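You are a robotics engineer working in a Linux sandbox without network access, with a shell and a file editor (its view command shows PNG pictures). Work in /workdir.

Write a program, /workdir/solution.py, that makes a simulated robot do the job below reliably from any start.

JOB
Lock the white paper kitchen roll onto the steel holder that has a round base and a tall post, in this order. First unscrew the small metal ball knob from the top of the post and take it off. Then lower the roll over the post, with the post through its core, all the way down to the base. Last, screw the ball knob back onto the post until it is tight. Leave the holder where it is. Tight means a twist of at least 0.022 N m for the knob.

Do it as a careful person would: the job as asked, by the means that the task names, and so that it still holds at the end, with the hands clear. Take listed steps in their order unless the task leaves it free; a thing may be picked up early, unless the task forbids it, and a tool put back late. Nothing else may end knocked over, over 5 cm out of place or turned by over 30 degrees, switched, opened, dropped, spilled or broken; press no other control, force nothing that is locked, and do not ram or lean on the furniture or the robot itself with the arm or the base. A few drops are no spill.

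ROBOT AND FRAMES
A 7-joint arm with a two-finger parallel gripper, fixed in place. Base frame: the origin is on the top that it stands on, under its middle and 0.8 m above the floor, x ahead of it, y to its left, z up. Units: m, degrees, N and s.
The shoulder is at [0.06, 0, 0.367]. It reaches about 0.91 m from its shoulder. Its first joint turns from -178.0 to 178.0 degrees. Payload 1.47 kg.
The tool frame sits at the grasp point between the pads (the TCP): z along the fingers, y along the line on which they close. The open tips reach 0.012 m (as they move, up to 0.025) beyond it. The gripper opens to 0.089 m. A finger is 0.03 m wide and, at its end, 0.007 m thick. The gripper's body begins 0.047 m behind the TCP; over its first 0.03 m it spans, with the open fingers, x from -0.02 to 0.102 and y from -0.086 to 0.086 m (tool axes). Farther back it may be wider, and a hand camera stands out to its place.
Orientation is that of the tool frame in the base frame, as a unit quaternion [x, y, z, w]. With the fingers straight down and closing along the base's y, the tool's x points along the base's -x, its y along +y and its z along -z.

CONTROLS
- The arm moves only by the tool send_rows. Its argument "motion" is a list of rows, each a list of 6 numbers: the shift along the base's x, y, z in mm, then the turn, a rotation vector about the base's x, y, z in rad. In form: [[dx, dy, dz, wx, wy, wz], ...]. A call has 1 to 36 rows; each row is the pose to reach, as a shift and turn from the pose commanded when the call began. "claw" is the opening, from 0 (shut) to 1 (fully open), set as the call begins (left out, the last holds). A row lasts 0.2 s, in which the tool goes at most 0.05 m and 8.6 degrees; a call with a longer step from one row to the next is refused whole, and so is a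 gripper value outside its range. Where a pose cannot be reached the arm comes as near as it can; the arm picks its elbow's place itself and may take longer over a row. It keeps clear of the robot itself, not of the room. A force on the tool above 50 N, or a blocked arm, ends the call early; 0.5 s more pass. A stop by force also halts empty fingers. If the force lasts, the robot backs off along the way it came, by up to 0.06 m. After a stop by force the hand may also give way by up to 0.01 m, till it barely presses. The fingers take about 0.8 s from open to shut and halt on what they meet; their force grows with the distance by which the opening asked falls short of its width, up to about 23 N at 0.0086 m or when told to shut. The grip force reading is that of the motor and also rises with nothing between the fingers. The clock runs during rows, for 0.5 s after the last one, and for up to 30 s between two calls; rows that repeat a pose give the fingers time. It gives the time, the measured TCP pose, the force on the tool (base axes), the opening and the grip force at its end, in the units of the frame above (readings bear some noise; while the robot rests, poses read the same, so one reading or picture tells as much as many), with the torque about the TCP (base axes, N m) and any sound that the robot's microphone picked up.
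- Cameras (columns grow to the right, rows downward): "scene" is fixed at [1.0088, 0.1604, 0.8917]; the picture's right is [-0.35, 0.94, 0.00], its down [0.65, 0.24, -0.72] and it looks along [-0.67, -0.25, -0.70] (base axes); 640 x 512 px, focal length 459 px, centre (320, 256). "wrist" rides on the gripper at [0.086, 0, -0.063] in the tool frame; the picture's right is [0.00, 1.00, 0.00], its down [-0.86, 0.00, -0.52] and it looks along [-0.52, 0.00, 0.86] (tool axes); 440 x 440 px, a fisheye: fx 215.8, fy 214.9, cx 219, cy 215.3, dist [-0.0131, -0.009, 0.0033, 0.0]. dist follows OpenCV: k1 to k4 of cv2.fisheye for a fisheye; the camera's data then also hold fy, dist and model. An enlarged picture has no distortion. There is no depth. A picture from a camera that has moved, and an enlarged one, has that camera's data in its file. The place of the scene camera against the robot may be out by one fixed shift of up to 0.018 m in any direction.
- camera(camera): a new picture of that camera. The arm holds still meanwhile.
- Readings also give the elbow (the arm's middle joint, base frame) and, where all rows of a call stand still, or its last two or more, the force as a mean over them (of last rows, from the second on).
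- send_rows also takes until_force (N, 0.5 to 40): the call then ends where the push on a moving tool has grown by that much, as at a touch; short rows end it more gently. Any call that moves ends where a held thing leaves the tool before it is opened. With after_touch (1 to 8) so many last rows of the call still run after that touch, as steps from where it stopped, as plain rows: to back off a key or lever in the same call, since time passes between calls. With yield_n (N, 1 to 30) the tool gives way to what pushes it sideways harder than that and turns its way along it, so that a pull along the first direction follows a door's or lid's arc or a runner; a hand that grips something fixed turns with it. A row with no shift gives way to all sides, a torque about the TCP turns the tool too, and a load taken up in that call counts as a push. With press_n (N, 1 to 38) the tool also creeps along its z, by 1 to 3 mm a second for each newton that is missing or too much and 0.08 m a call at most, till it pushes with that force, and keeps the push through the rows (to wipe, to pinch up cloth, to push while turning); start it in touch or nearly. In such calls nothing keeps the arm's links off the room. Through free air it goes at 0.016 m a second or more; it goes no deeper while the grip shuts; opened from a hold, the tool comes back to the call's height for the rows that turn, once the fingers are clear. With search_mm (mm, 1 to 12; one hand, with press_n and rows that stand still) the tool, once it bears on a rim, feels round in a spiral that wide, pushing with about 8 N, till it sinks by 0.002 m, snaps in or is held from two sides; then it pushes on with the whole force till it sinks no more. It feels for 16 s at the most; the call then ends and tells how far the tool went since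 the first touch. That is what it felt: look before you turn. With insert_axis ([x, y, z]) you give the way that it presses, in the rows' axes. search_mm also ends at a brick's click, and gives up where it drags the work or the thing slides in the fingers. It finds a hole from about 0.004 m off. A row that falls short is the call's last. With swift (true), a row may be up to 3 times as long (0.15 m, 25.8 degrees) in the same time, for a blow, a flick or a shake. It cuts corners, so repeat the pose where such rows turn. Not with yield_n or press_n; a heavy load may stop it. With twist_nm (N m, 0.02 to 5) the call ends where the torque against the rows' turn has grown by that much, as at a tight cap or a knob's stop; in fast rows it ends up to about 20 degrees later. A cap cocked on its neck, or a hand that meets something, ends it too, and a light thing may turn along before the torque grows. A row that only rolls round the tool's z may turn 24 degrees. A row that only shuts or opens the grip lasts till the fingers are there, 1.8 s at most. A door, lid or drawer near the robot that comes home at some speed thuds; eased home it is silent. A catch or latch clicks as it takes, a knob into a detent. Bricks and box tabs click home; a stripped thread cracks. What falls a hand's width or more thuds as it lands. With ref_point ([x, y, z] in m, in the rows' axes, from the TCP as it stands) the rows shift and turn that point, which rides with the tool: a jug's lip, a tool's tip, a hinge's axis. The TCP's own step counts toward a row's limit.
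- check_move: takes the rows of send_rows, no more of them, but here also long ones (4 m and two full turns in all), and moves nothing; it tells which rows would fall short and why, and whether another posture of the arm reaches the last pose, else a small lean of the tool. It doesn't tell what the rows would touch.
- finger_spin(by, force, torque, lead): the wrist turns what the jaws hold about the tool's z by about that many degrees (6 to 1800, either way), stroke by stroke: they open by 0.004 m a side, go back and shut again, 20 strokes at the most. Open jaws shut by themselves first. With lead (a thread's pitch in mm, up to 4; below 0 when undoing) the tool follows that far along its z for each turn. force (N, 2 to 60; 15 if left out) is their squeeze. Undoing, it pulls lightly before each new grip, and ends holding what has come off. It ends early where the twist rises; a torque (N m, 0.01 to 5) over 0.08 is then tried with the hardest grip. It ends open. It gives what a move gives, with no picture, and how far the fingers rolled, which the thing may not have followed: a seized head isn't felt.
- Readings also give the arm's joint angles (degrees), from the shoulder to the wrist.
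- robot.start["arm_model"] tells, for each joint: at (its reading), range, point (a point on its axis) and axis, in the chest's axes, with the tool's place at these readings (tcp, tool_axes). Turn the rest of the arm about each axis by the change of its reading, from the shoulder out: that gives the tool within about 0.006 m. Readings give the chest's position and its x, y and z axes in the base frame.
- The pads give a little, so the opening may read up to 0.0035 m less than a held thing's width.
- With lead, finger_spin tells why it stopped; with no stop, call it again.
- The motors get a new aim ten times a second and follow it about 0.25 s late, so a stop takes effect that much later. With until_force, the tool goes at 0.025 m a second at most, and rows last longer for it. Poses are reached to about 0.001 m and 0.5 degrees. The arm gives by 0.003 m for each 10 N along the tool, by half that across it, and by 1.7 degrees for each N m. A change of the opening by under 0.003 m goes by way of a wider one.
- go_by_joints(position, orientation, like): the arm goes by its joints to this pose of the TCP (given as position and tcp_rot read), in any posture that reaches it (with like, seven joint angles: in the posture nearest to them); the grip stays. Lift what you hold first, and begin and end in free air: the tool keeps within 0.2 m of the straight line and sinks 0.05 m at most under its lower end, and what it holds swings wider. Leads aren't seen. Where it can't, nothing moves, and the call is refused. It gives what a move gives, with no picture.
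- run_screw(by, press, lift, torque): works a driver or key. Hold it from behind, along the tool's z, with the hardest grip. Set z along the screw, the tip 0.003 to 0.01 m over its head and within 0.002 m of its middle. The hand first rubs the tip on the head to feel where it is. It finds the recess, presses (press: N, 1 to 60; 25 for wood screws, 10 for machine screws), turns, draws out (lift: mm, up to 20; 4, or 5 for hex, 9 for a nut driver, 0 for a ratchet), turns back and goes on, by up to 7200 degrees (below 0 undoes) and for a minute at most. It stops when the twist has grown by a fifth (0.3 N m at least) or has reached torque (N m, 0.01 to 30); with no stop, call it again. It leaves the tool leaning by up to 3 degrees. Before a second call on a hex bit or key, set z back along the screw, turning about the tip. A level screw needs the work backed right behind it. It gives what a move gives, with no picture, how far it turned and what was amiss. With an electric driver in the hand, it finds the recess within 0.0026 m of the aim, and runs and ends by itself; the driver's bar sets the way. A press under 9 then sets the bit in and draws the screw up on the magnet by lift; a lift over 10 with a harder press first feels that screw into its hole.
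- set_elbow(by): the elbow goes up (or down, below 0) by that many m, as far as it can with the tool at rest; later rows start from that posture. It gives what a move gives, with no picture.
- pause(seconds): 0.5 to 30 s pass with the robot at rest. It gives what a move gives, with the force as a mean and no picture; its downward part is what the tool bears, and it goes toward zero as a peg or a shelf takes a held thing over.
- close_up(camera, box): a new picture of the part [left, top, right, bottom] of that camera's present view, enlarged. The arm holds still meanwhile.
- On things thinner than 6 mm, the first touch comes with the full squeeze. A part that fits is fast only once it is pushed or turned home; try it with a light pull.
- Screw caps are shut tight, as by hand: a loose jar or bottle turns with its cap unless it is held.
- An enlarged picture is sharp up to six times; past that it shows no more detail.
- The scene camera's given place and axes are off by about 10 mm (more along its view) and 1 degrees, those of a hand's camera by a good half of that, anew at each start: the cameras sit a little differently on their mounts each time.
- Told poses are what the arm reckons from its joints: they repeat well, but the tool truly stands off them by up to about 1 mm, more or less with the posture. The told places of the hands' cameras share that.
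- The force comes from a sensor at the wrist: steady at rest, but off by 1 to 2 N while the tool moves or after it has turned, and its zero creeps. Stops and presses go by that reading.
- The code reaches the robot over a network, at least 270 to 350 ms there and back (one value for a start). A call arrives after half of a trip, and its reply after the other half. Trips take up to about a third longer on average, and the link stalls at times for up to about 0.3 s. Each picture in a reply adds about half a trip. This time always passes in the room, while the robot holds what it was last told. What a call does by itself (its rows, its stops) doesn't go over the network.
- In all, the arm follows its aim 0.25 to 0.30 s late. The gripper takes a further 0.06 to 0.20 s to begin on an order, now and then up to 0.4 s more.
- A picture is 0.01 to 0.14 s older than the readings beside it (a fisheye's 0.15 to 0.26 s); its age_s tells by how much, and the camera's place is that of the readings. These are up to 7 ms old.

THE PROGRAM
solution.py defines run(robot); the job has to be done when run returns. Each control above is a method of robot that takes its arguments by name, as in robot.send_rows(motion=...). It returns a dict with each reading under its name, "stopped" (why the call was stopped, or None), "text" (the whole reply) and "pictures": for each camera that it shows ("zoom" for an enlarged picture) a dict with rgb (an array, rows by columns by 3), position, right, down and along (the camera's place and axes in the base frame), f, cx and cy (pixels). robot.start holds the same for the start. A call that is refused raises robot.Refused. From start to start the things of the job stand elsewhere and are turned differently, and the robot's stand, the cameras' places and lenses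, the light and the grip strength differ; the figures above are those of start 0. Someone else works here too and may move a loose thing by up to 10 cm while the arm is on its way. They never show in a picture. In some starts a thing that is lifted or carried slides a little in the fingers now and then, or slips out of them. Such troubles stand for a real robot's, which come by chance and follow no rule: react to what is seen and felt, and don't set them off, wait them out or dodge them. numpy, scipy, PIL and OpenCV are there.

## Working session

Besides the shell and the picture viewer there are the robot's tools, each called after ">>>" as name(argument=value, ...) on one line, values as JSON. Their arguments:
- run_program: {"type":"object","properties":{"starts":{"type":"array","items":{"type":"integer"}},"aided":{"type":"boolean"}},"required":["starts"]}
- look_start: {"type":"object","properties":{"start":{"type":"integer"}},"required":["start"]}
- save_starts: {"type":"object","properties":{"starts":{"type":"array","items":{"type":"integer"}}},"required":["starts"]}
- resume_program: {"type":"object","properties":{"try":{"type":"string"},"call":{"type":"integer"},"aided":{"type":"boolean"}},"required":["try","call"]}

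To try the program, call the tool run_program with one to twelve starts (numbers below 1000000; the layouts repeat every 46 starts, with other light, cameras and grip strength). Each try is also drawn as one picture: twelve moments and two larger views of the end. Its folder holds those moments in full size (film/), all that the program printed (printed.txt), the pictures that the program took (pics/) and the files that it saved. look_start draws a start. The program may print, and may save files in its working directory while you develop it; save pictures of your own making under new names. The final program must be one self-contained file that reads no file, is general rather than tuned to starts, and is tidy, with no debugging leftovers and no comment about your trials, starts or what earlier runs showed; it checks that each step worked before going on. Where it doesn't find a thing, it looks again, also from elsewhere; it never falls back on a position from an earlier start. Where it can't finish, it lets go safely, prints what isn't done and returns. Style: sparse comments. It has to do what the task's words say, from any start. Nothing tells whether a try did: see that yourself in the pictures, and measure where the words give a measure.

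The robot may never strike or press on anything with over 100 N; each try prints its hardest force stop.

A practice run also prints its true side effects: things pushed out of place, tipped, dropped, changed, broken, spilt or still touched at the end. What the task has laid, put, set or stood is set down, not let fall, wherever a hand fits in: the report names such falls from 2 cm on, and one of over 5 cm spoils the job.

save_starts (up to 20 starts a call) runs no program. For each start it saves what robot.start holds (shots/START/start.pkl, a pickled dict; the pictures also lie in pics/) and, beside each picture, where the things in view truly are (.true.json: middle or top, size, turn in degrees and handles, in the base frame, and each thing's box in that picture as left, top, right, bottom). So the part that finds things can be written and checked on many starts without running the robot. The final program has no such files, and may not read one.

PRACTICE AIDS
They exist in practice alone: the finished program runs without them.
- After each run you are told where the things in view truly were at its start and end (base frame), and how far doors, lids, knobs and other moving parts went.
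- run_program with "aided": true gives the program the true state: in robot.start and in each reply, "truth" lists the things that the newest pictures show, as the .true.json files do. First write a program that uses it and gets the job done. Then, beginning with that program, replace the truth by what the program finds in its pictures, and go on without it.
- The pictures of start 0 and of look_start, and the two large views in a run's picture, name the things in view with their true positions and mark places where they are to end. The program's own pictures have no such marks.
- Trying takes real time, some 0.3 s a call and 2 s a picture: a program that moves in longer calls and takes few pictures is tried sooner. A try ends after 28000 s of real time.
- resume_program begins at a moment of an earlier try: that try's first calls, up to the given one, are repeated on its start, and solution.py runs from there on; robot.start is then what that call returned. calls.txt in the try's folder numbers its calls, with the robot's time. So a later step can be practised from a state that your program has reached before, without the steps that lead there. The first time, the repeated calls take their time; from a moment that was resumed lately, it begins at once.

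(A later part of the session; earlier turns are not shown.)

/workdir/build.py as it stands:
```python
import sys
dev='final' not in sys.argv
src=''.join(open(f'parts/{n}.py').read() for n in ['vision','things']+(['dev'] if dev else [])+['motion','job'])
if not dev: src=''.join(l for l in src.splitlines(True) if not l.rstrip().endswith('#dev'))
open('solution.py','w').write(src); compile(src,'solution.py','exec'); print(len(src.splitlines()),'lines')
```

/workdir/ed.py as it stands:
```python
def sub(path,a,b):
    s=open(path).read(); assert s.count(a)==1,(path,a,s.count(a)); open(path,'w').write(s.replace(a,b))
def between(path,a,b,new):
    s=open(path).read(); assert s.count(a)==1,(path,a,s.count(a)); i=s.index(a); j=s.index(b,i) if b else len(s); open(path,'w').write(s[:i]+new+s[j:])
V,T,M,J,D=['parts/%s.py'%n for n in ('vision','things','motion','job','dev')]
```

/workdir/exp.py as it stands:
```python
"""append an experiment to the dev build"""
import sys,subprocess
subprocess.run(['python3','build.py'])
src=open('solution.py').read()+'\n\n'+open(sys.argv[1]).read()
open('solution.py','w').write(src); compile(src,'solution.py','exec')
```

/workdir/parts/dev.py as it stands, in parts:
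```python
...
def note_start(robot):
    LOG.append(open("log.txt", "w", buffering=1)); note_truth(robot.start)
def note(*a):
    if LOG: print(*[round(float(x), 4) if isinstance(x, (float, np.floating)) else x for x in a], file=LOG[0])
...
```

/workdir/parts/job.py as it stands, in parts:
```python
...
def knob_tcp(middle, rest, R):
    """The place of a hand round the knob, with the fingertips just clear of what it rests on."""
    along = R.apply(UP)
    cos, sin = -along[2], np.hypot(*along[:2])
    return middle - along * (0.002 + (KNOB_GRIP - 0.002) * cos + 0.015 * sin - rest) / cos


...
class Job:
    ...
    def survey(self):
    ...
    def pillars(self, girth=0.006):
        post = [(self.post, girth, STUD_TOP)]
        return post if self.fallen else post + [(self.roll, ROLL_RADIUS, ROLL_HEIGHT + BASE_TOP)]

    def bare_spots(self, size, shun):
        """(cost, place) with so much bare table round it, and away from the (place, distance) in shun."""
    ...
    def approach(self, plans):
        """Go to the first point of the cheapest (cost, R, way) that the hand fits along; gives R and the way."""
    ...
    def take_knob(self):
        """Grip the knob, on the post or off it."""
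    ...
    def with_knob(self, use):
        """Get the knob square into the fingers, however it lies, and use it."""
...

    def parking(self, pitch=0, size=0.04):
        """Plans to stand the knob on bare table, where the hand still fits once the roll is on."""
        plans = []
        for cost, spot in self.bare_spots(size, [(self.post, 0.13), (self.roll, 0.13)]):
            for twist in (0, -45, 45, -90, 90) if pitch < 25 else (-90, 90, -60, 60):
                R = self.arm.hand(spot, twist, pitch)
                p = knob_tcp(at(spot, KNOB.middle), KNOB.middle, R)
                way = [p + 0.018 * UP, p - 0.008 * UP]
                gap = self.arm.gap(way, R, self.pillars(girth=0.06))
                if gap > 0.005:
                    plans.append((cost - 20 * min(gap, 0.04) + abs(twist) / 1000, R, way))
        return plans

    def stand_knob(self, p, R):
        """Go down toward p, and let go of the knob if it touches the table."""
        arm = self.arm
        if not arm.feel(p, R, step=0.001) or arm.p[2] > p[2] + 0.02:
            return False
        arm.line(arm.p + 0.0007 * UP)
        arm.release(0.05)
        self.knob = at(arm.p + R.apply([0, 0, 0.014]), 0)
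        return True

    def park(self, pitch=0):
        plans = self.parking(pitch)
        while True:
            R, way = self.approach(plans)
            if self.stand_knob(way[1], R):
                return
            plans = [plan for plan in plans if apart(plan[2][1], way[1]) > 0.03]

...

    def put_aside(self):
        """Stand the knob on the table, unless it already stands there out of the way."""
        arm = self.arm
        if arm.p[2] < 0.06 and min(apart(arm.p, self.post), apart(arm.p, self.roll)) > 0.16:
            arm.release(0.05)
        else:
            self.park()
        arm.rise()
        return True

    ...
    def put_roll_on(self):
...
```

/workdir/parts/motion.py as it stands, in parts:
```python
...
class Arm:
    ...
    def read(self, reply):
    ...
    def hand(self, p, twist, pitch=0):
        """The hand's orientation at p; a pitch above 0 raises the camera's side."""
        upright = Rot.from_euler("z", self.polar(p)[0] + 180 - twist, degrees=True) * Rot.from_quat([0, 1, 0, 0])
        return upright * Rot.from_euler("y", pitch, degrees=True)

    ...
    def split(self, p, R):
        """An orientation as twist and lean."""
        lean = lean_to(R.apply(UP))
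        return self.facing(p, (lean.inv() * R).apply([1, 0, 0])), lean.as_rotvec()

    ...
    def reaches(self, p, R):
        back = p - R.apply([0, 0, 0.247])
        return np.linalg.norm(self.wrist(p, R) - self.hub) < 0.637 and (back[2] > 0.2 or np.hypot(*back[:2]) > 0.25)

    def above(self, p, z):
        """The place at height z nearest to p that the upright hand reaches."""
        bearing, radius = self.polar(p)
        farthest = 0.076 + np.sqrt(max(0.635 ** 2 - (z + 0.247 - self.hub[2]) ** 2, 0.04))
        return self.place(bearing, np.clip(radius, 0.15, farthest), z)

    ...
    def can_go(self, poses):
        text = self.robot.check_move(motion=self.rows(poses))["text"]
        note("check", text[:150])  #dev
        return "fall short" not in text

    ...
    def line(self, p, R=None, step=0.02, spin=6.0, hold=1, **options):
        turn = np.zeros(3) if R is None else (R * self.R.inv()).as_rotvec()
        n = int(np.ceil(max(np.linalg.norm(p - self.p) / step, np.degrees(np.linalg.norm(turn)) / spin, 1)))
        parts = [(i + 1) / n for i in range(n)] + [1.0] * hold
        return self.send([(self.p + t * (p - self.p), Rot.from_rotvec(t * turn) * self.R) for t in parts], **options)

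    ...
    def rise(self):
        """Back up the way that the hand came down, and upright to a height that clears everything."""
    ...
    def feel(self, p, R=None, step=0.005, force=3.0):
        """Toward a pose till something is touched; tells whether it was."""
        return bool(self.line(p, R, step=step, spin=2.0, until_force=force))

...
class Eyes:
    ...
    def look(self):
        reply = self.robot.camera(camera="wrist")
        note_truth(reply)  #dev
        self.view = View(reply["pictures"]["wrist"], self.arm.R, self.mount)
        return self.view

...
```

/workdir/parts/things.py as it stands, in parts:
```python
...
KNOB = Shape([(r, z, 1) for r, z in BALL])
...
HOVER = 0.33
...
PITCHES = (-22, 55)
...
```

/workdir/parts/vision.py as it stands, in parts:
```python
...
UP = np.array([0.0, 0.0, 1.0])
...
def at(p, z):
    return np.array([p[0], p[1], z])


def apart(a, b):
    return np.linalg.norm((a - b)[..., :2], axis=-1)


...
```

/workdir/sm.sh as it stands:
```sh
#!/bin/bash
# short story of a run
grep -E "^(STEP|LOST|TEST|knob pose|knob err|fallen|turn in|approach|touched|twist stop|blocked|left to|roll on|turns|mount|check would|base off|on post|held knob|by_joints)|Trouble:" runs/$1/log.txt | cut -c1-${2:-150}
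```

```bash
cd /workdir && ./sm.sh 042_start110 140 | head -70; grep -B4 LOST runs/042_start110/log.txt | cut -c1-260
```

```text
STEP finding the holder and the roll
mount [-0.0041 -0.0002  0.0045  0.0018  0.0118 -0.    ] post [ 0.0134 -0.2312  0.    ] worst 1.4409 err [-0.0006 -0.0002]
STEP taking the knob off
on post 0.263 [-0.0001  0.0001  0.    ] [-0.0007 -0.0001]
turns 2270.0
approach 35 -1.7744 0.062
STEP lowering the roll over the post
base off [-0.0019 -0.0024  0.    ]
left to fall 0.0238
roll on? 0.7445 [ 0.009  -0.0028  0.0156]
STEP screwing the knob back on tight
knob pose 0.8 [-0.0084 -0.4935 -0.0032] [-0.0205  0.0002  0.9998] ([-0.008, -0.496, 0.013], 0, -80.0)
approach 55 0.0 0.074
knob pose 0.81 [-0.008  -0.4964  0.0122] [-0.0127  0.0146  0.9998] ([-0.008, -0.496, 0.013], 0, -80.0)
knob err [-0.     -0.0005 -0.0005] True
LOST [-0.0083 -0.4959  0.    ]
knob pose 0.53 [-0.0772 -0.4934  0.0105] [ 0.0022  0.0049 -1.    ] ([-0.076, -0.494, 0.013], 180, -118.0)
approach 55 3.0267 0.1339
knob pose 0.73 [-0.0762 -0.4928  0.0119] [-0.0033 -0.0044 -1.    ] ([-0.076, -0.494, 0.013], 180, -118.0)
knob err [-0.0004  0.0004 -0.0005] True
approach 48 -1.9702 0.0663
LOST [ 0.0233 -0.467   0.    ]
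knob pose 0.62 [-0.0621 -0.532   0.0134] [ 0.6427 -0.7617  0.0819] ([-0.064, -0.532, 0.013], 180, -109.0)
approach 63 1.5797 0.1286
knob pose 0.86 [-0.0633 -0.5329  0.0132] [ 0.0099 -0.016  -0.9998] ([-0.064, -0.532, 0.013], 180, -109.0)
knob err [ 0.0007 -0.0009  0.0002] False
approach 53 3.0267 0.1481
knob pose 0.83 [-0.0643 -0.5328  0.0129] [-0.0085 -0.0195 -0.9998] ([-0.064, -0.532, 0.013], 180, -109.0)
knob err [-0.0002 -0.0003 -0.0005] True
approach 48 -1.9702 0.0635
knob pose 0.87 [ 0.0591 -0.4351 -0.0013] [-0.9039 -0.4258  0.0412] ([0.06, -0.438, 0.016], 90, 27.0)
knob pose 0.21 [ 0.0082 -0.2901  0.0085] [-0.0336 -0.9994  0.0035] ([0.06, -0.438, 0.016], 90, 27.0)
approach 65 1.5914 0.0716
knob pose 0.68 [ 0.0603 -0.4379  0.0157] [-0.903  -0.4296 -0.0006] ([0.06, -0.438, 0.016], 90, 27.0)
knob err [-0.0001 -0.      0.    ] True
turn in place 55.0
LOST [ 0.0347 -0.4501  0.    ]
knob pose 0.68 [ 0.0237 -0.4563  0.0116] [ 0.004   0.0089 -1.    ] ([0.024, -0.456, 0.013], 180, -145.0)
approach 55 3.0267 0.1168
knob pose 0.87 [ 0.0242 -0.4543  0.0118] [-0.0021 -0.0032 -1.    ] ([0.024, -0.456, 0.013], 180, -145.0)
knob err [ 0.0001  0.0008 -0.0005] True
approach 48 -1.9702 0.064
LOST [ 0.0214 -0.4876  0.    ]
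knob pose 0.0 [ 0.176  -0.4085 -0.0391] [ 0.0844 -0.9962 -0.0235] ([0.022, -0.479, 0.068], 179, -146.0)
knob pose 0.41 [-0.0443 -0.2232  0.0638] [ 0.8983 -0.4381 -0.0344] ([0.022, -0.479, 0.068], 179, -146.0)
knob pose 0.43 [-0.0119 -0.1695 -0.0167] [ 0.8412 -0.5404  0.0196] ([0.022, -0.479, 0.068], 179, -146.0)
knob pose 0.0 [-0.1301 -0.4793  0.0113] [ 0.7069 -0.7073 -0.0022] ([0.022, -0.479, 0.068], 179, -146.0)
knob pose 0.42 [-0.1354 -0.5271  0.0432] [-0.9986 -0.0075 -0.0528] ([0.022, -0.479, 0.068], 179, -146.0)
knob pose 0.35 [-0.144  -0.4532  0.0641] [-0.9131  0.3989  0.0845] ([0.022, -0.479, 0.068], 179, -146.0)
approach 63 1.5963 0.1399
knob pose 0.0 [-0.1332 -0.5217  0.0125] [-0.0338  0.9981 -0.0506] ([0.022, -0.479, 0.068], 179, -146.0)
by_joints refused [ 0.1134 -0.2306  0.4   ] -76.9279
knob pose 0.38 [ 0.1021 -0.2017  0.0127] [-0.0767  0.9969  0.0157] ([0.022, -0.479, 0.068], 179, -146.0)
knob pose 0.0 [ 0.1055 -0.2116 -0.0351] [ 0.0051  0.9977 -0.0673] ([0.022, -0.479, 0.068], 179, -146.0)
knob pose 0.28 [-0.1225 -0.4494  0.0643] [ 0.997  -0.005  -0.0768] ([0.022, -0.479, 0.068], 179, -146.0)
knob pose 0.37 [-0.022  -0.1649 -0.0148] [ 0.9589 -0.2838 -0.0035] ([0.022, -0.479, 0.068], 179, -146.0)
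knob pose 0.32 [ 0.4647 -0.6248  0.0638] [ 0.9989  0.0454 -0.0145] ([0.022, -0.479, 0.068], 179, -146.0)
knob pose 0.46 [ 0.539 -0.566  0.013] [0.9871 0.1157 0.111 ] ([0.022, -0.479, 0.068], 179, -146.0)
knob pose 0.41 [ 0.2675 -0.1783  0.0585] [ 0.0607 -0.9856 -0.1577] ([0.022, -0.479, 0.068], 179, -146.0)
knob pose 0.0 [-0.029  -0.1959  0.0118] [ 0.7301 -0.6164  0.2949] ([0.022, -0.479, 0.068], 179, -146.0)
knob pose 0.0 [-0.1284 -0.0364 -0.0387] [ 0.5302 -0.8478  0.0102] ([0.022, -0.479, 0.068], 179, -146.0)
knob pose 0.0 [-0.1317  0.0144 -0.0387] [-0.6493  0.76    0.0292] ([0.022, -0.479, 0.068], 179, -146.0)
knob pose 0.0 [-0.0207 -0.2295 -0.0223] [-0.6643 -0.7473  0.0145] ([0.022, -0.479, 0.068], 179, -146.0)
knob pose 0.2 [-0.1848 -0.3082 -0.0008] [-0.3407 -0.9343  0.1051] ([0.022, -0.479, 0.068], 179, -146.0)
knob pose 0.21 [-0.19   -0.2681  0.0145] [-0.3002  0.9539 -0.0046] ([0.022, -0.479, 0.068], 179, -146.0)
knob pose 0.19 [-0.1794 -0.367  -0.0132] [ 0.1021  0.9937 -0.0462] ([0.022, -0.479, 0.068], 179, -146.0)
knob pose 0.24 [-0.1557 -0.6143  0.0173] [ 0.1105 -0.9932  0.0365] ([0.022, -0.479, 0.068], 179, -146.0)
knob pose 0.32 [-0.1183 -0.7468  0.064 ] [0.3866 0.9222 0.0107] ([0.022, -0.479, 0.068], 179, -146.0)
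knob pose 0.0 [-0.066  -0.9958 -0.0008] [-0.9077 -0.3528  0.2269] ([0.022, -0.479, 0.068], 179, -146.0)
knob pose 0.0 [ 0.235  -0.8629 -0.0264] [0.9429 0.3262 0.0672] ([0.022, -0.479, 0.068], 179, -146.0)
  . 369.7 [-0.0078, -0.496, 0.067] J [-97, 33, -1, 121, 1, 26, -1] F [-0.27, -0.2, 0.04] T 0.0 op 0.0496    
  . 372.9 [-0.0079, -0.4968, 0.0267] J [-97, 39, -1, 119, 2, 22, -1] F [0.1, -0.1, -0.1] T 0.0 op 0.0496    
  . 375.5 [-0.0079, -0.4967, 0.0267] J [-97, 39, -1, 119, 2, 22, -1] F [0.12, -0.01, -0.23] T 0.0 op 0.0308    
  . 377.2 [-0.0083, -0.4959, 0.0865] J [-96, 30, -2, 122, 2, 29, -1] F [-0.1, 0.3, -0.2] T 0.0 op 0.0056    
LOST [-0.0083 -0.4959  0.    ]
--
  . 425.2 [-0.084, -0.5221, 0.0864] J [-103, 50, -3, 82, 2, 70, -2] F [0.3, 0.1, 0.0] T 0.01 op 0.0316    
  . 428.8 [-0.0856, -0.5221, 0.3298] J [-103, 36, -4, 65, 2, 101, -1] F [0.3, -0.1, -0.1] T 0.01 op 0.0312    
  . 431.0 [-0.0847, -0.522, 0.3303] J [-102, 14, -4, 100, 1, 67, -1] F [0.7, -0.1, -0.4] T 0.01 op 0.0312    
  . 433.4 [0.0233, -0.467, 0.3294] J [-91, 0, -3, 117, 0, 63, 41] F [2.4, -0.5, 0.1] T 0.02 op 0.0 stopped in row 8: the held thing left the tool; the commande   [('stand', [0.014, -0.231, 0.138], 0, 110.0), ('roll', [0.023, -0.231, 0.125], 0, 160.0), ('knob',
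LOST [ 0.0233 -0.467   0.    ]
--
  . 589.0 [0.0536, -0.4408, 0.0309] J [-93, 37, -4, 120, 34, 41, 29] F [-0.04, -0.1, 0.21] T 0.01 op 0.0324    
check every row is in reach
turn in place 55.0
  . 591.8 [0.0347, -0.4501, 0.0859] J [-93, 30, -8, 119, 30, 48, 31] F [0.2, -0.2, -0.1] T 0.01 op 0.0 stopped in row 4: the held thing left the tool; the commande   [('stand', [0.014, -0.231, 0.138], 0, 110.0), ('roll', [0.023, -0.231, 0.125], 0, 160.0), ('kn
LOST [ 0.0347 -0.4501  0.    ]
--
approach 48 -1.9702 0.064
    (np.float64(62.616211399778024), array([-0.4573,  0.844 ,  0.    ])) [ 0.0679 -0.4292  0.0203]
  . 638.1 [0.0216, -0.486, 0.086] J [-93, 40, -2, 100, 1, 62, -1] F [-0.1, -0.1, -0.5] T -0.01 op 0.0312    
  . 641.4 [0.0214, -0.4876, 0.2895] J [-93, 24, -2, 90, 1, 88, -1] F [0.0, -0.2, 0.5] T 0.02 op 0.0 stopped in row 13: the held thing left the tool; the command   [('stand', [0.014, -0.231, 0.138], 0, 110.0), ('roll', [0.023, -0.231, 0.125], 0, 160.0), ('knob'
LOST [ 0.0214 -0.4876  0.    ]
```

View /workdir/runs/042_start110/film.png

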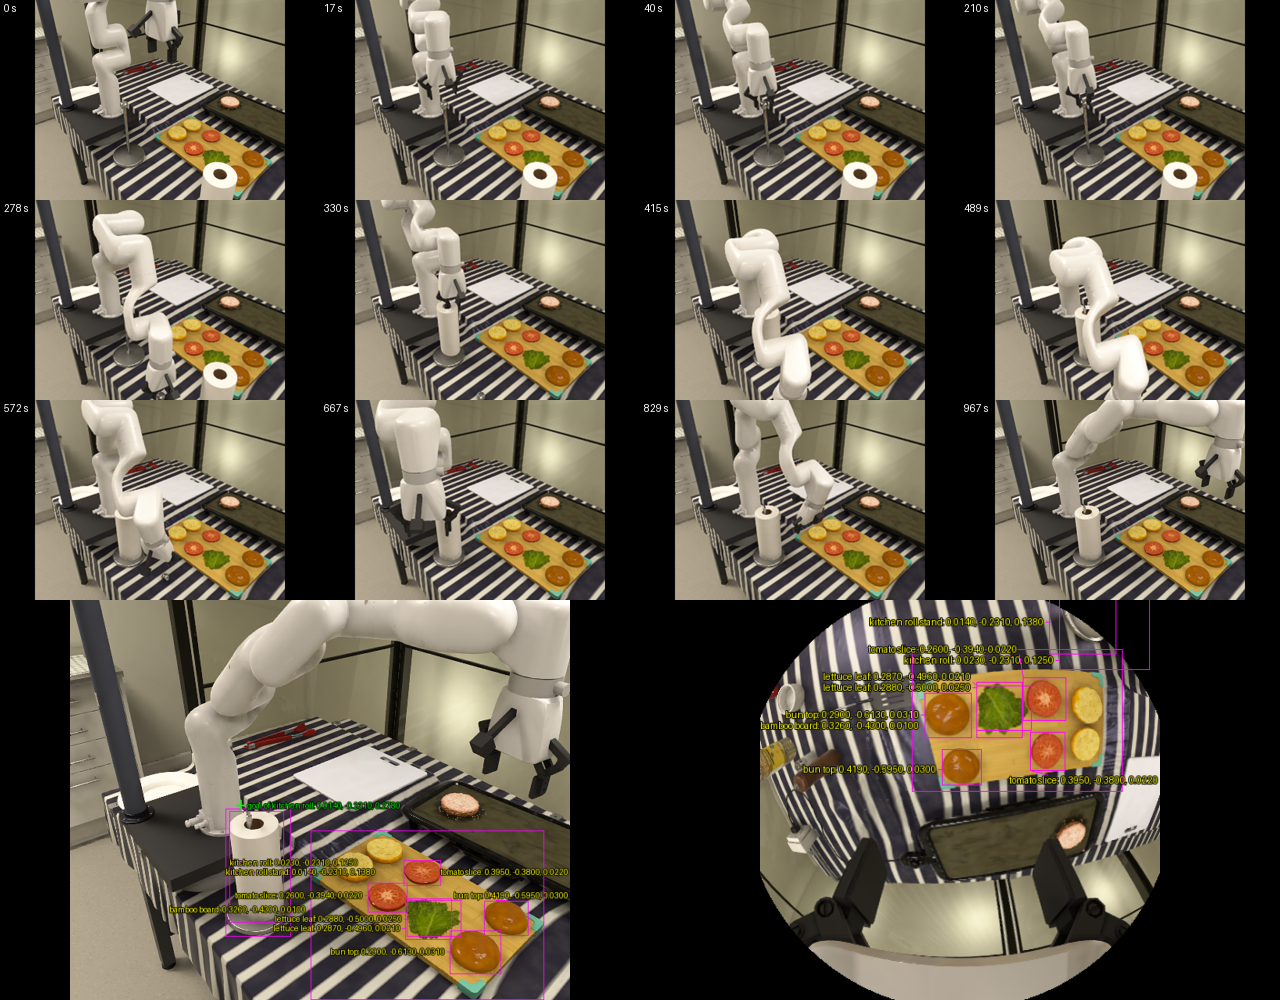

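```bash
cd /workdir && ls ex && cat > /tmp/e3.py <<'EOF'
from ed import *
src=open(J).read()
a=src.index("    def parking(self, pitch=0, size=0.04):")
b=src.index("    def stand_knob(self, p, R):")
src=src[:a]+'''    def parking(self, pitch=0, size=0.04, also=()):
        """Plans to stand the knob on bare table, where the hand still fits once the roll is on."""
        plans = []
        for cost, spot in [*self.bare_spots(size, [(self.post, 0.13), (self.roll, 0.13)]), *also]:
            for twist in (0, -45, 45, -90, 90) if pitch < 25 else (-90, 90, -60, 60, -120, 120):
                R = self.arm.hand(spot, twist, pitch)
                p = knob_tcp(at(spot, KNOB.middle), KNOB.middle, R)
                way = [p + 0.018 * UP, p - 0.008 * UP]
                gap = self.arm.gap(way, R, self.pillars(girth=0.06))
                if gap > 0.005 and self.arm.reaches(p, R):
                    plans.append((cost - 20 * min(gap, 0.04) + abs(twist) / 1000, R, way))
        return plans

'''+src[b:]
a=src.index("    def park(self, pitch=0):")
b=src.index("    def put_aside(self):")
src=src[:a]+'''    def short_cut(self, R, way):
        """Whether the hand, down at the table, can go straight over to a way nearby and later rise from it."""
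        arm = self.arm
        if not arm.trail or arm.p[2] > 0.06 or apart(way[0], arm.p) > 0.15:
            return False
        (start, turned), over = arm.trail[-1], way[0] + 0.05 * UP
        turn = (R * turned.inv()).as_rotvec()
        poses = [(start + t * (over - start), Rot.from_rotvec(t * turn) * turned) for t in np.linspace(0, 1, 9)]
        poses += [(p, R) for p in np.linspace(way[1], arm.above(over, HOVER), 9)]
        return (abs(arm.split(over, R)[0] - arm.twist) < 125
                and all(arm.gap([p, p], R, self.pillars()) > 0.01 for p, R in poses) and arm.can_go(poses))

    def park(self, pitch=0, also=()):
        arm = self.arm
        for _, R, way in sorted(self.parking(pitch, also=also), key=first):
            if self.short_cut(R, way):
                note("turn in place", pitch, arm.p, way[1], arm.twist, arm.split(way[1], R)[0])  #dev
                arm.line(*arm.trail[-1])
                if not arm.feel(way[0] + 0.05 * UP, R, force=5):
                    arm.trail = [(arm.above(arm.p, HOVER), R), (arm.p, R)]
                    if not arm.feel(way[0], R, force=5) and self.stand_knob(way[1], R):
                        return
                break
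        plans = self.parking(pitch)
        while True:
            R, way = self.approach(plans)
            if self.stand_knob(way[1], R):
                return
            plans = [plan for plan in plans if apart(plan[2][1], way[1]) > 0.03]

    def turn_knob_up(self):
        """Set a tipped knob down nearer to upright, on a bare spot or where it lay flat on the table."""
        flat = self.tipped is not None and self.arm.p[2] < 0.034
        self.park(np.clip(self.tipped or 0, *PITCHES), also=[(0, self.knob)] if flat else [])

'''+src[b:]
open(J,'w').write(src)
EOF
python3 /tmp/e3.py; python3 build.py; for f in ex/*.py; do echo "$f: $(grep -c . $f) $(grep -m1 -o 'def run.*' $f)"; done; cat ex/knob*.py 2>/dev/null | head -50
```

```text
base.py
blk.py
drop.py
fall.py
lie.py
res21.py
seat.py
tip.py
1529 lines
ex/base.py: 3 
ex/blk.py: 10 def run(robot):
ex/drop.py: 18 def run(robot):
ex/fall.py: 29 def run(robot):
ex/lie.py: 33 def run(robot):
ex/res21.py: 7 
ex/seat.py: 28 def run(robot):
ex/tip.py: 39 def run(robot):
```

```bash
cd /workdir && cat ex/tip.py ex/drop.py
```

```text
def fake_arm(robot):
    arm = Arm.__new__(Arm); arm.robot = robot; arm.hub = np.array([0.06,0,0.367]); arm.holding=None; arm.read(robot.start); return arm
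def T(*names): return [(k,t["centre"],t["tilt"],t["yaw"]) for k,t in TRUTH.items() if k in names]
def run(robot):
    import pickle
    note_start(robot)
    arm = fake_arm(robot); eyes = Eyes(arm); eyes.mount=np.array([-0.0002,0.0051,-0.0052,-0.0015,0.0024,-0.0014]); data=[]
    def pitched(p,tw,pi): return arm.hand(p,tw)*Rot.from_euler("y",pi,degrees=True)
    def knob():
        eyes.look(); t=TRUTH["knob"]; return np.array(t["centre"]),t
    def snapit(tag,rad):
        c,t=knob(); data.append((tag,eyes.close_up(c,rad).pic,arm.R.as_quat(),t))
    def views(tag,tws,far):
        c,t=knob()
        for tw in tws:
            arm.arc(at(c,0.075),arm.hand(c,tw),spin=8,jaws=0.05); snapit(tag,0.033)
        arm.line(at(c,0.4),step=0.04)
        for tw in far:
            arm.arc(at(c+[0.03,0.02,0],0.4),arm.hand(c,tw),spin=8); snapit(tag+" far",0.16); snapit(tag+" farzoom",0.03)
    def turn(axis_yaw,p1,p2,tw2):
        c,t=knob(); tw=wrap(arm.polar(c)[0]-axis_yaw); R=pitched(c,tw,p1); l=np.radians(p1)
        p=c-R.apply([0,0,(0.002+0.0245*np.cos(l)+0.015*abs(np.sin(l))-c[2])/np.cos(l)])
        arm.arc(at(p,HOVER),R,jaws=0.05)
        r=robot.check_move(motion=[np.r_[(p-arm.p)*1000*k,0,0,0].tolist() for k in (0.5,1)]); print({k:str(v)[:150] for k,v in r.items()})
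        arm.line(p+0.05*UP,R,step=0.025); snapit("pre",0.033); print("tw",round(tw),"feel",arm.feel(p,R,step=0.003,force=4),arm.grip("knob",0.02,0.036),arm.opening,arm.joints)
        arm.line(at(p,HOVER)); s=np.array([0.55,0.03,0]); R=pitched(s,tw2,p2); arm.arc(at(s,HOVER),R)
        r=robot.check_move(motion=[np.r_[(at(s,0.028)-arm.p)*1000*k,0,0,0].tolist() for k in (0.5,1)]); print(r["text"][:200])
        arm.line(at(s,0.045),R); snapit("held",0.033); print("touch",arm.feel(at(s,0.02),R,step=0.001),arm.p,arm.joints,T("knob")); arm.release(0.05); arm.line(at(s,HOVER)); arm.rise(); knob(); print(T("knob"))
    try:
        views("lying",(-135,-100,-60,-20,20,60,100,135),(90,0,-90))
        turn(159+180,-22,55,-90)
        views("second",(-60,30),(0,))
        c,t=knob()
        turn(10,-22,55,60)
        views("third",(-60,30),(0,))
        c,t=knob()
        turn(t["yaw"]-90,-22,55,0)
    finally:
        pickle.dump(data,open("tip.pkl","wb"))
def fake_arm(robot):
    arm = Arm.__new__(Arm); arm.robot = robot; arm.hub = np.array([0.06,0,0.367]); arm.holding=None; arm.read(robot.start); return arm
def T(*names): return [(k,t["centre"],t["tilt"],t["yaw"]) for k,t in TRUTH.items() if k in names]
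def run(robot):
    note_start(robot)
    arm = fake_arm(robot); eyes = Eyes(arm); R = arm.R
    rng = np.random.default_rng(1)
    for k in range(12):
        a = np.array([0.60,-0.02,0.33]); d = np.array([-1.0, rng.uniform(-.3,.3), 0]); d/=np.linalg.norm(d)
        step = [0.015,0.03,0.03,0.022][k%4]
        arm.line(a, R, step=0.03)
        rows = [np.r_[d*step*1000*(i+1),0,0,0.03*(i+1)].tolist() for i in range(5)]
        arm.read(robot.send_rows(motion=rows, claw=0.55))
        eyes.look(); c = np.array(TRUTH["knob"]["centre"])
        print(k, step, T("knob"))
        if TRUTH["knob"]["tilt"] > 5:
            arm.line(at(c,0.075), R, step=0.03); eyes.look(); c = np.array(TRUTH["knob"]["centre"]); eyes.close_up(c, 0.03); print("   ", TRUTH["knob"]); break
        arm.line(at(c,0.06), R, step=0.03); arm.line(at(c,KNOB_GRIP), R, step=0.008); arm.jaws(0); arm.line(at(c,0.1))
```

```bash
cd /workdir && cat > ex/upright.py <<'EOF'
def run(robot):
    note_start(robot); job=Job(robot); arm=job.arm
    job.survey(); job.with_knob(job.put_aside)
    def T(): t=TRUTH["knob"]; return t["centre"],t["tilt"]
    for k in range(3):
        if k==1: job.put_roll_on()
        def topple():
            job.park(55); arm.rise(); return True
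        job.with_knob(topple)
        if k==2:
            job.take_knob(); job.tipped=-22; job.turn_knob_up(); arm.rise()
        job.eyes.look(); note("CASE",k,T()); print("toppled",T()); n=robot.pause(seconds=0.5)["t"]
        job.with_knob(job.put_aside); job.eyes.look(); print("  then",T(),robot.pause(seconds=0.5)["t"]-n)
EOF
python3 exp.py ex/upright.py
```

```text
1529 lines
```

>>> run_program(starts=[18,4,25], aided=true)

```text
start 18: the program ran to its end; ended at 982 s after 340 calls; force stops 0; side effects: none; picture: runs/043_start18/film.png
truly, at the start (base frame, m): kitchen roll stand middle [0.014, -0.231, 0.138], turned 110.0 degrees; kitchen roll middle [0.084, -0.668, 0.113], turned -100.0 degrees; knob middle [0.014, -0.231, 0.275], turned 110.0 degrees
truly, at the end (base frame, m): kitchen roll stand middle [0.015, -0.231, 0.138], turned 111.0 degrees; kitchen roll middle [0.019, -0.233, 0.125], turned 160.0 degrees; knob middle [0.069, -0.423, 0.013], turned -79.0 degrees; tomato slice middle [0.26, -0.394, 0.022]; lettuce leaf middle [0.288, -0.5, 0.025], its own corners [[0.245, -0.467, 0.024], [0.24, -0.52, 0.022], [0.325, -0.546, 0.037], [0.318, -0.461, 0.03]], 100% lying open; lettuce leaf middle [0.287, -0.496, 0.021], its own corners [[0.262, -0.445, 0.019], [0.236, -0.529, 0.021], [0.328, -0.524, 0.027], [0.326, -0.449, 0.023]], 100% lying open; bun bottom middle [0.268, -0.268, 0.028]
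toppled ([0.075, -0.419, 0.016], 90)
  then ([-0.002, -0.431, 0.013], 0) 117.39999999999998
toppled ([0.092, -0.418, 0.016], 90)
  then ([-0.025, -0.431, 0.013], 0) 120.39999999999998
toppled ([0.061, -0.431, 0.016], 90)
  then ([0.069, -0.423, 0.013], 0) 115.39999999999998

start 4: the program ran to its end; ended at 1090 s after 346 calls; force stops 0; side effects: none; picture: runs/043_start4/film.png
truly, at the start (base frame, m): kitchen roll stand middle [0.231, -0.045, 0.138], turned -121.0 degrees; kitchen roll middle [0.426, 0.015, 0.113], turned -141.0 degrees; knob middle [0.231, -0.045, 0.275], turned -121.0 degrees
truly, at the end (base frame, m): kitchen roll stand middle [0.231, -0.045, 0.138], turned -121.0 degrees; kitchen roll middle [0.234, -0.039, 0.125], turned 110.0 degrees; knob middle [0.658, -0.081, 0.013], turned -127.0 degrees
toppled ([0.651, -0.091, 0.016], 90)
  then ([0.674, -0.059, 0.013], 0) 117.90000000000003
toppled ([0.643, -0.087, 0.016], 90)
  then ([0.66, -0.062, 0.013], 0) 121.89999999999998
toppled ([0.665, -0.073, 0.016], 90)
  then ([0.658, -0.081, 0.013], 0) 124.40000000000009

start 25: the program ran to its end; ended at 1366 s after 470 calls; force stops 0; side effects: none; picture: runs/043_start25/film.png
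truly, at the start (base frame, m): kitchen roll stand middle [0.051, -0.209, 0.138], turned -97.0 degrees; kitchen roll middle [0.018, -0.425, 0.113], turned -156.0 degrees; knob middle [0.051, -0.209, 0.275], turned -97.0 degrees
truly, at the end (base frame, m): kitchen roll stand middle [0.051, -0.209, 0.138], turned -97.0 degrees; kitchen roll middle [0.059, -0.207, 0.125], turned 119.0 degrees; knob middle [0.131, -0.364, 0.013], turned -25.0 degrees; tomato slice middle [0.26, -0.394, 0.022]; bun bottom middle [0.268, -0.269, 0.028]; lettuce leaf middle [0.288, -0.5, 0.025], its own corners [[0.245, -0.467, 0.024], [0.24, -0.52, 0.022], [0.325, -0.546, 0.037], [0.318, -0.461, 0.03]], 100% lying open; lettuce leaf middle [0.287, -0.496, 0.021], its own corners [[0.262, -0.445, 0.019], [0.236, -0.529, 0.021], [0.328, -0.524, 0.027], [0.326, -0.449, 0.023]], 100% lying open; bamboo board middle [0.326, -0.43, 0.01], turned -85.0 degrees
truly, parts that move: drip tray slides from 0 (shut) to 85 (open) mm: 0 at the start, 0 to 0 on the way, 0 at the end
toppled ([0.174, -0.63, 0.016], 90)
  then ([0.151, -0.448, 0.013], 0) 155.29999999999995
toppled ([0.15, -0.366, 0.016], 90)
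  then ([0.125, -0.365, 0.013], 0) 295.69999999999993
toppled ([0.123, -0.366, 0.016], 90)
  then ([0.131, -0.364, 0.013], 0) 150.0
```

```bash
cd /workdir && for s in 18 4; do echo == $s; grep -E "^(CASE|turn in|approach)" runs/043_start$s/log.txt | cut -c1-110 | awk '{printf "%s | ", ($1=="approach"?"ap":$0)} END{print ""}'; done; echo == 25; grep -E "^(CASE|turn in|approach|knob pose|knob err|check)" runs/043_start25/log.txt | cut -c1-140 | awk '/CASE 1/{f=1} /CASE 2/{f=0} f'
```

```text
== 18
ap | ap | turn in place 55 [ 0.0677 -0.4635  0.0262] [ 0.0679 -0.4172  0.0203] 0.0614 62.692 | CASE 0 ([0.075, -0.419, 0.016], 90) | ap | turn in place 55.0 [ 0.0804 -0.4167  0.0307] [-0.0145 -0.4293  0.0203] -109.7471 -92.9775 | ap | ap | turn in place 55 [-0.002  -0.4303  0.0266] [ 0.0796 -0.4167  0.0203] 0.0724 62.6931 | CASE 1 ([0.092, -0.418, 0.016], 90) | ap | turn in place 55.0 [ 0.0965 -0.4154  0.0302] [-0.0343 -0.4283  0.0203] -111.6042 -92.9582 | ap | ap | turn in place 55 [-0.0254 -0.4297  0.0265] [ 0.0826 -0.428   0.0203] 0.1996 93.0269 | ap | turn in place -22 [ 0.0963 -0.4342  0.0303] [ 0.06   -0.4352  0.0223] -84.9855 0.0 | CASE 2 ([0.061, -0.431, 0.016], 90) | ap | turn in place 55.0 [ 0.0602 -0.4362  0.0307] [ 0.0796 -0.4167  0.0203] -0.6342 62.6931 | ap | 
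== 4
ap | ap | turn in place 55 [ 0.6715 -0.0715  0.0265] [ 0.6585 -0.0901  0.0203] -0.0251 -61.8546 | CASE 0 ([0.651, -0.091, 0.016], 90) | ap | turn in place 55.0 [ 0.6471 -0.0953  0.0304] [ 0.6746 -0.0495  0.0203] 126.107 92.102 | ap | ap | turn in place 55 [ 0.6727 -0.0588  0.0266] [ 0.6504 -0.0901  0.0203] 0.0115 -61.8793 | CASE 1 ([0.643, -0.087, 0.016], 90) | ap | turn in place 55.0 [ 0.6391 -0.0908  0.0308] [ 0.6551 -0.0512  0.0203] 124.2233 61.8793 | ap | ap | turn in place 55 [ 0.6598 -0.062   0.0267] [ 0.6504 -0.0901  0.0203] -0.0651 -61.8793 | ap | turn in place -22 [ 0.6494 -0.1024  0.0305] [ 0.6685 -0.0777  0.0223] 107.8083 44.5241 | CASE 2 ([0.665, -0.073, 0.016], 90) | ap | ap | turn in place 55.0 [ 0.6666 -0.0752  0.0282] [ 0.6504 -0.0901  0.0203] 45.2299 -61.8793 | ap | 
== 25
CASE 1 ([0.15, -0.366, 0.016], 90)
knob pose 0.72 [ 0.1491 -0.3643  0.0059] [0.9971 0.0761 0.0009] ([0.15, -0.366, 0.016], 90, 95.0)
knob pose 0.46 [ 0.0072 -0.2407  0.0153] [0.7857 0.6186 0.002 ] ([0.15, -0.366, 0.016], 90, 95.0)
knob pose 0.0 [ 0.1715 -0.3356 -0.0366] [-0.0444  0.9922  0.1161] ([0.15, -0.366, 0.016], 90, 95.0)
approach 65 1.6073 0.083
check every row is in reach
knob pose 0.74 [ 0.1499 -0.3654  0.0162] [ 0.9979  0.058  -0.0294] ([0.15, -0.366, 0.016], 90, 95.0)
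knob err [-0.0004  0.0005  0.    ] True
check every row is in reach
turn in place 55.0 [ 0.1552 -0.3649  0.0304] [ 0.1067 -0.3785  0.0203] -79.9496 -122.9437
approach 51 -1.3554 0.083
check every row is in reach
knob pose 0.73 [ 0.1348 -0.359  -0.0028] [ 0.0046 -0.0072  1.    ] ([0.137, -0.363, 0.013], 0, -95.0)
knob pose 0.46 [ 0.0077 -0.2409  0.0166] [ 0.7866  0.6175 -0.0045] ([0.137, -0.363, 0.013], 0, -95.0)
knob pose 0.0 [ 0.1722 -0.3351 -0.0379] [-0.0652  0.9923  0.105 ] ([0.137, -0.363, 0.013], 0, -95.0)
approach 55 1.26 0.057
check every row is in reach
knob pose 0.8 [ 0.1366 -0.3622  0.0132] [ 0.0331 -0.0093  0.9994] ([0.137, -0.363, 0.013], 0, -95.0)
knob err [-0.0005  0.0015 -0.0005] True
check every row is in reach
turn in place -12.0 [ 0.137  -0.3644  0.0289] [ 0.1246 -0.3675  0.0211] 0.0786 0.0
knob pose 0.67 [ 0.1235 -0.364   0.0107] [-0.7023 -0.6806  0.2086] ([0.124, -0.366, 0.013], 0, -98.0)
approach 65 1.5825 0.0575
check every row is in reach
knob pose 0.78 [ 0.1256 -0.3648  0.0127] [-0.012  -0.004   0.9999] ([0.124, -0.366, 0.013], 0, -98.0)
knob err [ 0.0016  0.0012 -0.0003] False
approach 55 1.26 0.0556
check every row is in reach
knob pose 0.8 [ 0.1244 -0.3654  0.0133] [ 0.0322 -0.0191  0.9993] ([0.124, -0.366, 0.013], 0, -98.0)
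knob err [ 0.0003  0.0014 -0.0005] True
check every row is in reach
turn in place -12.0 [ 0.1251 -0.3683  0.0291] [ 0.1246 -0.3675  0.0211] -0.0286 0.0
knob pose 0.77 [ 0.1225 -0.362   0.0028] [ 0.0013 -0.016   0.9999] ([0.124, -0.365, 0.013], 0, -99.0)
approach 55 0.2469 0.0152
check every row is in reach
knob pose 0.79 [ 0.1243 -0.3644  0.0126] [0.0177 0.0279 0.9995] ([0.124, -0.365, 0.013], 0, -99.0)
knob err [ 0.0003  0.0007 -0.0005] True
knob pose 0.72 [ 0.123  -0.3615 -0.003 ] [ 0.0151 -0.0109  0.9998] ([0.125, -0.365, 0.013], 0, -98.0)
knob pose 0.0 [ 0.1693 -0.335  -0.0386] [ 0.0571 -0.9911 -0.1204] ([0.125, -0.365, 0.013], 0, -98.0)
approach 55 1.26 0.0571
check every row is in reach
knob pose 0.81 [ 0.1252 -0.3651  0.0133] [ 0.0287 -0.0169  0.9994] ([0.125, -0.365, 0.013], 0, -98.0)
knob err [ 0.      0.0007 -0.0005] True
check every row is in reach
turn in place -12.0 [ 0.1258 -0.3681  0.0299] [ 0.1246 -0.3675  0.0211] -0.08 0.0
knob pose 0.73 [ 0.1223 -0.3624  0.0027] [-0.0016 -0.0173  0.9998] ([0.124, -0.365, 0.013], 0, -98.0)
knob pose 0.5 [ 0.1738 -0.3345 -0.0384] [ 0.0544 -0.9908 -0.124 ] ([0.124, -0.365, 0.013], 0, -98.0)
approach 55 1.1971 0.0044
check every row is in reach
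knob pose 0.79 [ 0.124  -0.3647  0.0126] [0.0152 0.0275 0.9995] ([0.124, -0.365, 0.013], 0, -98.0)
knob err [-0.      0.0004 -0.0005] True
check every row is in reach
turn in place 55 [ 0.1243 -0.3645  0.0266] [ 0.1463 -0.3601  0.0203] 0.0084 93.5019
knob pose 0.7 [ 0.1525 -0.3459 -0.011 ] [0.9872 0.1373 0.0816] ([0.154, -0.352, 0.016], 90, 101.0)
knob pose 0.43 [ 0.0135 -0.2477  0.0272] [-0.7528 -0.658  -0.0178] ([0.154, -0.352, 0.016], 90, 101.0)
knob pose 0.48 [ 0.173  -0.3344 -0.04  ] [-0.0664  0.9928  0.0998] ([0.154, -0.352, 0.016], 90, 101.0)
approach 65 1.6096 0.0747
check every row is in reach
knob pose 0.81 [ 0.1536 -0.3521  0.0163] [0.9807 0.1955 0.008 ] ([0.154, -0.352, 0.016], 90, 101.0)
knob err [-0.0009 -0.0002  0.    ] True
check every row is in reach
turn in place -22 [ 0.1597 -0.351   0.031 ] [ 0.1252 -0.3711  0.0223] -81.8682 0.0
```

```bash
cd /workdir && cat > /tmp/e4.py <<'EOF'
from ed import *
src=open(J).read()
a=src.index("    def parking(self, pitch=0, size=0.04, also=()):")
b=src.index("    def stand_knob(self, p, R):")
src=src[:a]+'''    def parking(self, pitch=0, size=0.04, also=()):
        """Plans to stand the knob on bare table, where the upright hand still fits once the roll is on."""
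        def poses(spot, pitch):
            for twist in (0, -45, 45, -90, 90) if pitch < 25 else (-90, 90, -60, 60, -120, 120):
                R = self.arm.hand(spot, twist, pitch)
                p = knob_tcp(at(spot, KNOB.middle), KNOB.middle, R)
                way = [p + 0.018 * UP, p - 0.008 * UP]
                if self.arm.reaches(p, R):
                    yield self.arm.gap(way, R, self.pillars(girth=0.06)), twist, R, way

        plans = []
        for cost, spot in [*self.bare_spots(size, [(self.post, 0.13), (self.roll, 0.13)]), *also]:
            upright = max((gap for gap, *_ in poses(spot, 0)), default=0)
            plans += [(cost - 20 * min(gap, upright, 0.04) + abs(twist) / 1000, R, way)
                      for gap, twist, R, way in poses(spot, pitch) if min(gap, upright) > 0.005]
        return plans

'''+src[b:]
open(J,'w').write(src)
EOF
python3 /tmp/e4.py; python3 build.py
```

```text
1533 lines
```

>>> run_program(starts=[110,124,125,127,118,108,92,93,94,95,97,100], aided=true)

```text
start 110: the program ran to its end; ended at 675 s after 166 calls; force stops 0; side effects: none; picture: runs/044_start110/film.png
truly, at the start (base frame, m): kitchen roll stand middle [0.014, -0.231, 0.138], turned 110.0 degrees; kitchen roll middle [0.084, -0.668, 0.113], turned -100.0 degrees; knob middle [0.014, -0.231, 0.275], turned 110.0 degrees
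truly, at the end (base frame, m): kitchen roll stand middle [0.013, -0.231, 0.138], turned 106.0 degrees; kitchen roll middle [0.018, -0.232, 0.125], turned 159.0 degrees; knob middle [0.013, -0.231, 0.275], turned -136.0 degrees
Looking for the knob: the knob slipped out of the fingers.
Done: the roll is on the holder and the knob is tight.

start 124: the program ran to its end; ended at 607 s after 143 calls; force stops 0; side effects: none; picture: runs/044_start124/film.png
truly, at the start (base frame, m): kitchen roll stand middle [0.467, -0.007, 0.138], turned 20.0 degrees; kitchen roll middle [0.777, -0.017, 0.113], turned -149.0 degrees; knob middle [0.467, -0.007, 0.275], turned 19.0 degrees
truly, at the end (base frame, m): kitchen roll stand middle [0.466, -0.009, 0.138], turned 16.0 degrees; kitchen roll middle [0.459, -0.012, 0.125], turned -154.0 degrees; knob middle [0.466, -0.009, 0.275], turned 61.0 degrees
Done: the roll is on the holder and the knob is tight.

start 125: the program ran to its end; ended at 604 s after 139 calls; force stops 0; side effects: none; picture: runs/044_start125/film.png
truly, at the start (base frame, m): kitchen roll stand middle [0.446, 0.068, 0.138], turned 82.0 degrees; kitchen roll middle [0.765, 0.006, 0.113], turned 36.0 degrees; knob middle [0.446, 0.068, 0.275], turned 82.0 degrees
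truly, at the end (base frame, m): kitchen roll stand middle [0.446, 0.068, 0.138], turned 77.0 degrees; kitchen roll middle [0.439, 0.069, 0.125], turned 38.0 degrees; knob middle [0.446, 0.068, 0.275], turned 32.0 degrees; tomato slice middle [0.394, 0.26, 0.022]; lettuce leaf middle [0.5, 0.288, 0.025], its own corners [[0.467, 0.245, 0.024], [0.52, 0.24, 0.022], [0.546, 0.325, 0.037], [0.461, 0.318, 0.03]], 100% lying open; lettuce leaf middle [0.496, 0.287, 0.021], its own corners [[0.445, 0.262, 0.019], [0.529, 0.236, 0.021], [0.524, 0.328, 0.027], [0.449, 0.326, 0.023]], 100% lying open
Done: the roll is on the holder and the knob is tight.

start 127: the program ran to its end; ended at 625 s after 157 calls; force stops 0; side effects: none; picture: runs/044_start127/film.png
truly, at the start (base frame, m): kitchen roll stand middle [0.451, 0.404, 0.138], turned -52.0 degrees; kitchen roll middle [0.259, 0.16, 0.113], turned 175.0 degrees
truly, at the end (base frame, m): kitchen roll stand middle [0.451, 0.404, 0.138], turned -52.0 degrees; kitchen roll middle [0.445, 0.399, 0.125], turned -84.0 degrees; knob middle [0.451, 0.404, 0.275], turned -132.0 degrees
Done: the roll is on the holder and the knob is tight.

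start 118: the program ran to its end; ended at 599 s after 144 calls; force stops 0; side effects: none; picture: runs/044_start118/film.png
truly, at the start (base frame, m): kitchen roll stand middle [0.009, 0.622, 0.138], turned -110.0 degrees; kitchen roll middle [0.059, 0.284, 0.113], turned -161.0 degrees; knob middle [0.009, 0.622, 0.275], turned -110.0 degrees
truly, at the end (base frame, m): kitchen roll stand middle [0.01, 0.622, 0.138], turned -113.0 degrees; kitchen roll middle [0.011, 0.615, 0.125], turned -152.0 degrees; knob middle [0.01, 0.622, 0.275], turned -173.0 degrees
Done: the roll is on the holder and the knob is tight.

start 108: the program ran to its end; ended at 818 s after 225 calls; force stops 0; side effects: none; picture: runs/044_start108/film.png
truly, at the start (base frame, m): kitchen roll stand middle [0.096, -0.301, 0.138], turned 11.0 degrees; kitchen roll middle [0.003, 0.372, 0.113], turned -89.0 degrees; knob middle [0.096, -0.301, 0.275], turned 11.0 degrees
truly, at the end (base frame, m): kitchen roll stand middle [0.096, -0.302, 0.138], turned 11.0 degrees; kitchen roll middle [0.093, -0.296, 0.125], turned 92.0 degrees; knob middle [0.096, -0.302, 0.275], turned -167.0 degrees
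truly, parts that move: tomato ketchup bottle flip lid turns from 0 (shut) to 150 (open) degrees: -0 at the start, -0 to -0 on the way, -0 at the end; dial turns from 0 (shut) to 355 (open) degrees: 0 at the start, 0 to 0 on the way, 0 at the end
Looking for the knob: the knob slipped out of the fingers.
Looking for the knob: the knob slipped out of the fingers.
Looking for the knob: the knob slipped out of the fingers.
Done: the roll is on the holder and the knob is tight.

start 92: the program ran to its end; ended at 616 s after 147 calls; force stops 0; side effects: none; picture: runs/044_start92/film.png
truly, at the start (base frame, m): kitchen roll stand middle [0.302, -0.07, 0.138], turned -73.0 degrees; kitchen roll middle [0.739, -0.04, 0.113], turned 85.0 degrees; knob middle [0.302, -0.07, 0.275], turned -73.0 degrees
truly, at the end (base frame, m): kitchen roll stand middle [0.302, -0.069, 0.138], turned -78.0 degrees; kitchen roll middle [0.305, -0.063, 0.125], turned -23.0 degrees; knob middle [0.302, -0.069, 0.275], turned 153.0 degrees
Done: the roll is on the holder and the knob is tight.

start 93: the program ran to its end; ended at 589 s after 150 calls; force stops 0; side effects: none; picture: runs/044_start93/film.png
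truly, at the start (base frame, m): kitchen roll stand middle [0.416, -0.01, 0.138], turned 139.0 degrees; kitchen roll middle [0.643, 0.051, 0.113], turned 43.0 degrees; knob middle [0.416, -0.01, 0.275], turned 139.0 degrees
truly, at the end (base frame, m): kitchen roll stand middle [0.416, -0.011, 0.138], turned 135.0 degrees; kitchen roll middle [0.408, -0.014, 0.125], turned 31.0 degrees; knob middle [0.416, -0.011, 0.275], turned 85.0 degrees
Done: the roll is on the holder and the knob is tight.

start 94: the program ran to its end; ended at 615 s after 152 calls; force stops 0; side effects: none; picture: runs/044_start94/film.png
truly, at the start (base frame, m): kitchen roll stand middle [0.294, -0.013, 0.138], turned -112.0 degrees; kitchen roll middle [0.641, -0.096, 0.113], turned -179.0 degrees; knob middle [0.294, -0.013, 0.275], turned -112.0 degrees
truly, at the end (base frame, m): kitchen roll stand middle [0.294, -0.014, 0.138], turned -117.0 degrees; kitchen roll middle [0.294, -0.005, 0.125], turned 94.0 degrees; knob middle [0.294, -0.014, 0.275], turned 93.0 degrees; bun bottom middle [0.268, 0.218, 0.028]
Done: the roll is on the holder and the knob is tight.

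start 95: the program ran to its end; ended at 607 s after 146 calls; force stops 0; side effects: none; picture: runs/044_start95/film.png
truly, at the start (base frame, m): kitchen roll stand middle [0.461, 0.041, 0.138], turned 31.0 degrees; kitchen roll middle [0.792, 0.086, 0.113], turned 127.0 degrees; knob middle [0.461, 0.041, 0.275], turned 31.0 degrees
truly, at the end (base frame, m): kitchen roll stand middle [0.456, 0.041, 0.138], turned 23.0 degrees; kitchen roll middle [0.448, 0.039, 0.125], turned 117.0 degrees; knob middle [0.456, 0.041, 0.275], turned -117.0 degrees; tomato slice middle [0.394, 0.26, 0.022]
truly, parts that move: tomato ketchup bottle flip lid turns from 0 (shut) to 150 (open) degrees: -0 at the start, -0 to -0 on the way, -0 at the end
Done: the roll is on the holder and the knob is tight.

start 97: the program ran to its end; ended at 624 s after 146 calls; force stops 0; side effects: none; picture: runs/044_start97/film.png
truly, at the start (base frame, m): kitchen roll stand middle [0.326, -0.042, 0.138], turned 9.0 degrees; kitchen roll middle [0.83, 0.033, 0.113], turned 31.0 degrees; knob middle [0.326, -0.042, 0.275], turned 9.0 degrees
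truly, at the end (base frame, m): kitchen roll stand middle [0.326, -0.042, 0.138], turned 9.0 degrees; kitchen roll middle [0.327, -0.035, 0.125], turned -69.0 degrees; knob middle [0.326, -0.042, 0.275], turned -124.0 degrees
truly, parts that move: tomato ketchup bottle flip lid turns from 0 (shut) to 150 (open) degrees: -0 at the start, -0 to -0 on the way, -0 at the end
Done: the roll is on the holder and the knob is tight.

start 100: the program ran to its end; ended at 1307 s after 646 calls; force stops 0; side effects: roll stand/cap tipped; picture: runs/044_start100/film.png
truly, at the start (base frame, m): kitchen roll stand middle [0.445, 0.049, 0.138], turned 171.0 degrees; kitchen roll middle [0.661, -0.024, 0.113], turned 60.0 degrees; knob middle [0.445, 0.049, 0.275], turned 171.0 degrees
truly, at the end (base frame, m): kitchen roll stand middle [0.444, 0.048, 0.138], turned 169.0 degrees; kitchen roll middle [0.661, -0.024, 0.113], turned 60.0 degrees
truly, parts that move: drip tray slides from 0 (shut) to 85 (open) mm: 0 at the start, 0 to 0 on the way, 0 at the end; griddle dial turns from 0 (shut) to 240 (open) degrees: 0 at the start, 0 to 0 on the way, 0 at the end
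Looking for the knob: the knob slipped out of the fingers.
Not done: taking the knob off; lowering the roll over the post; screwing the knob back on tight (the knob was not found or could not be gripped).
```

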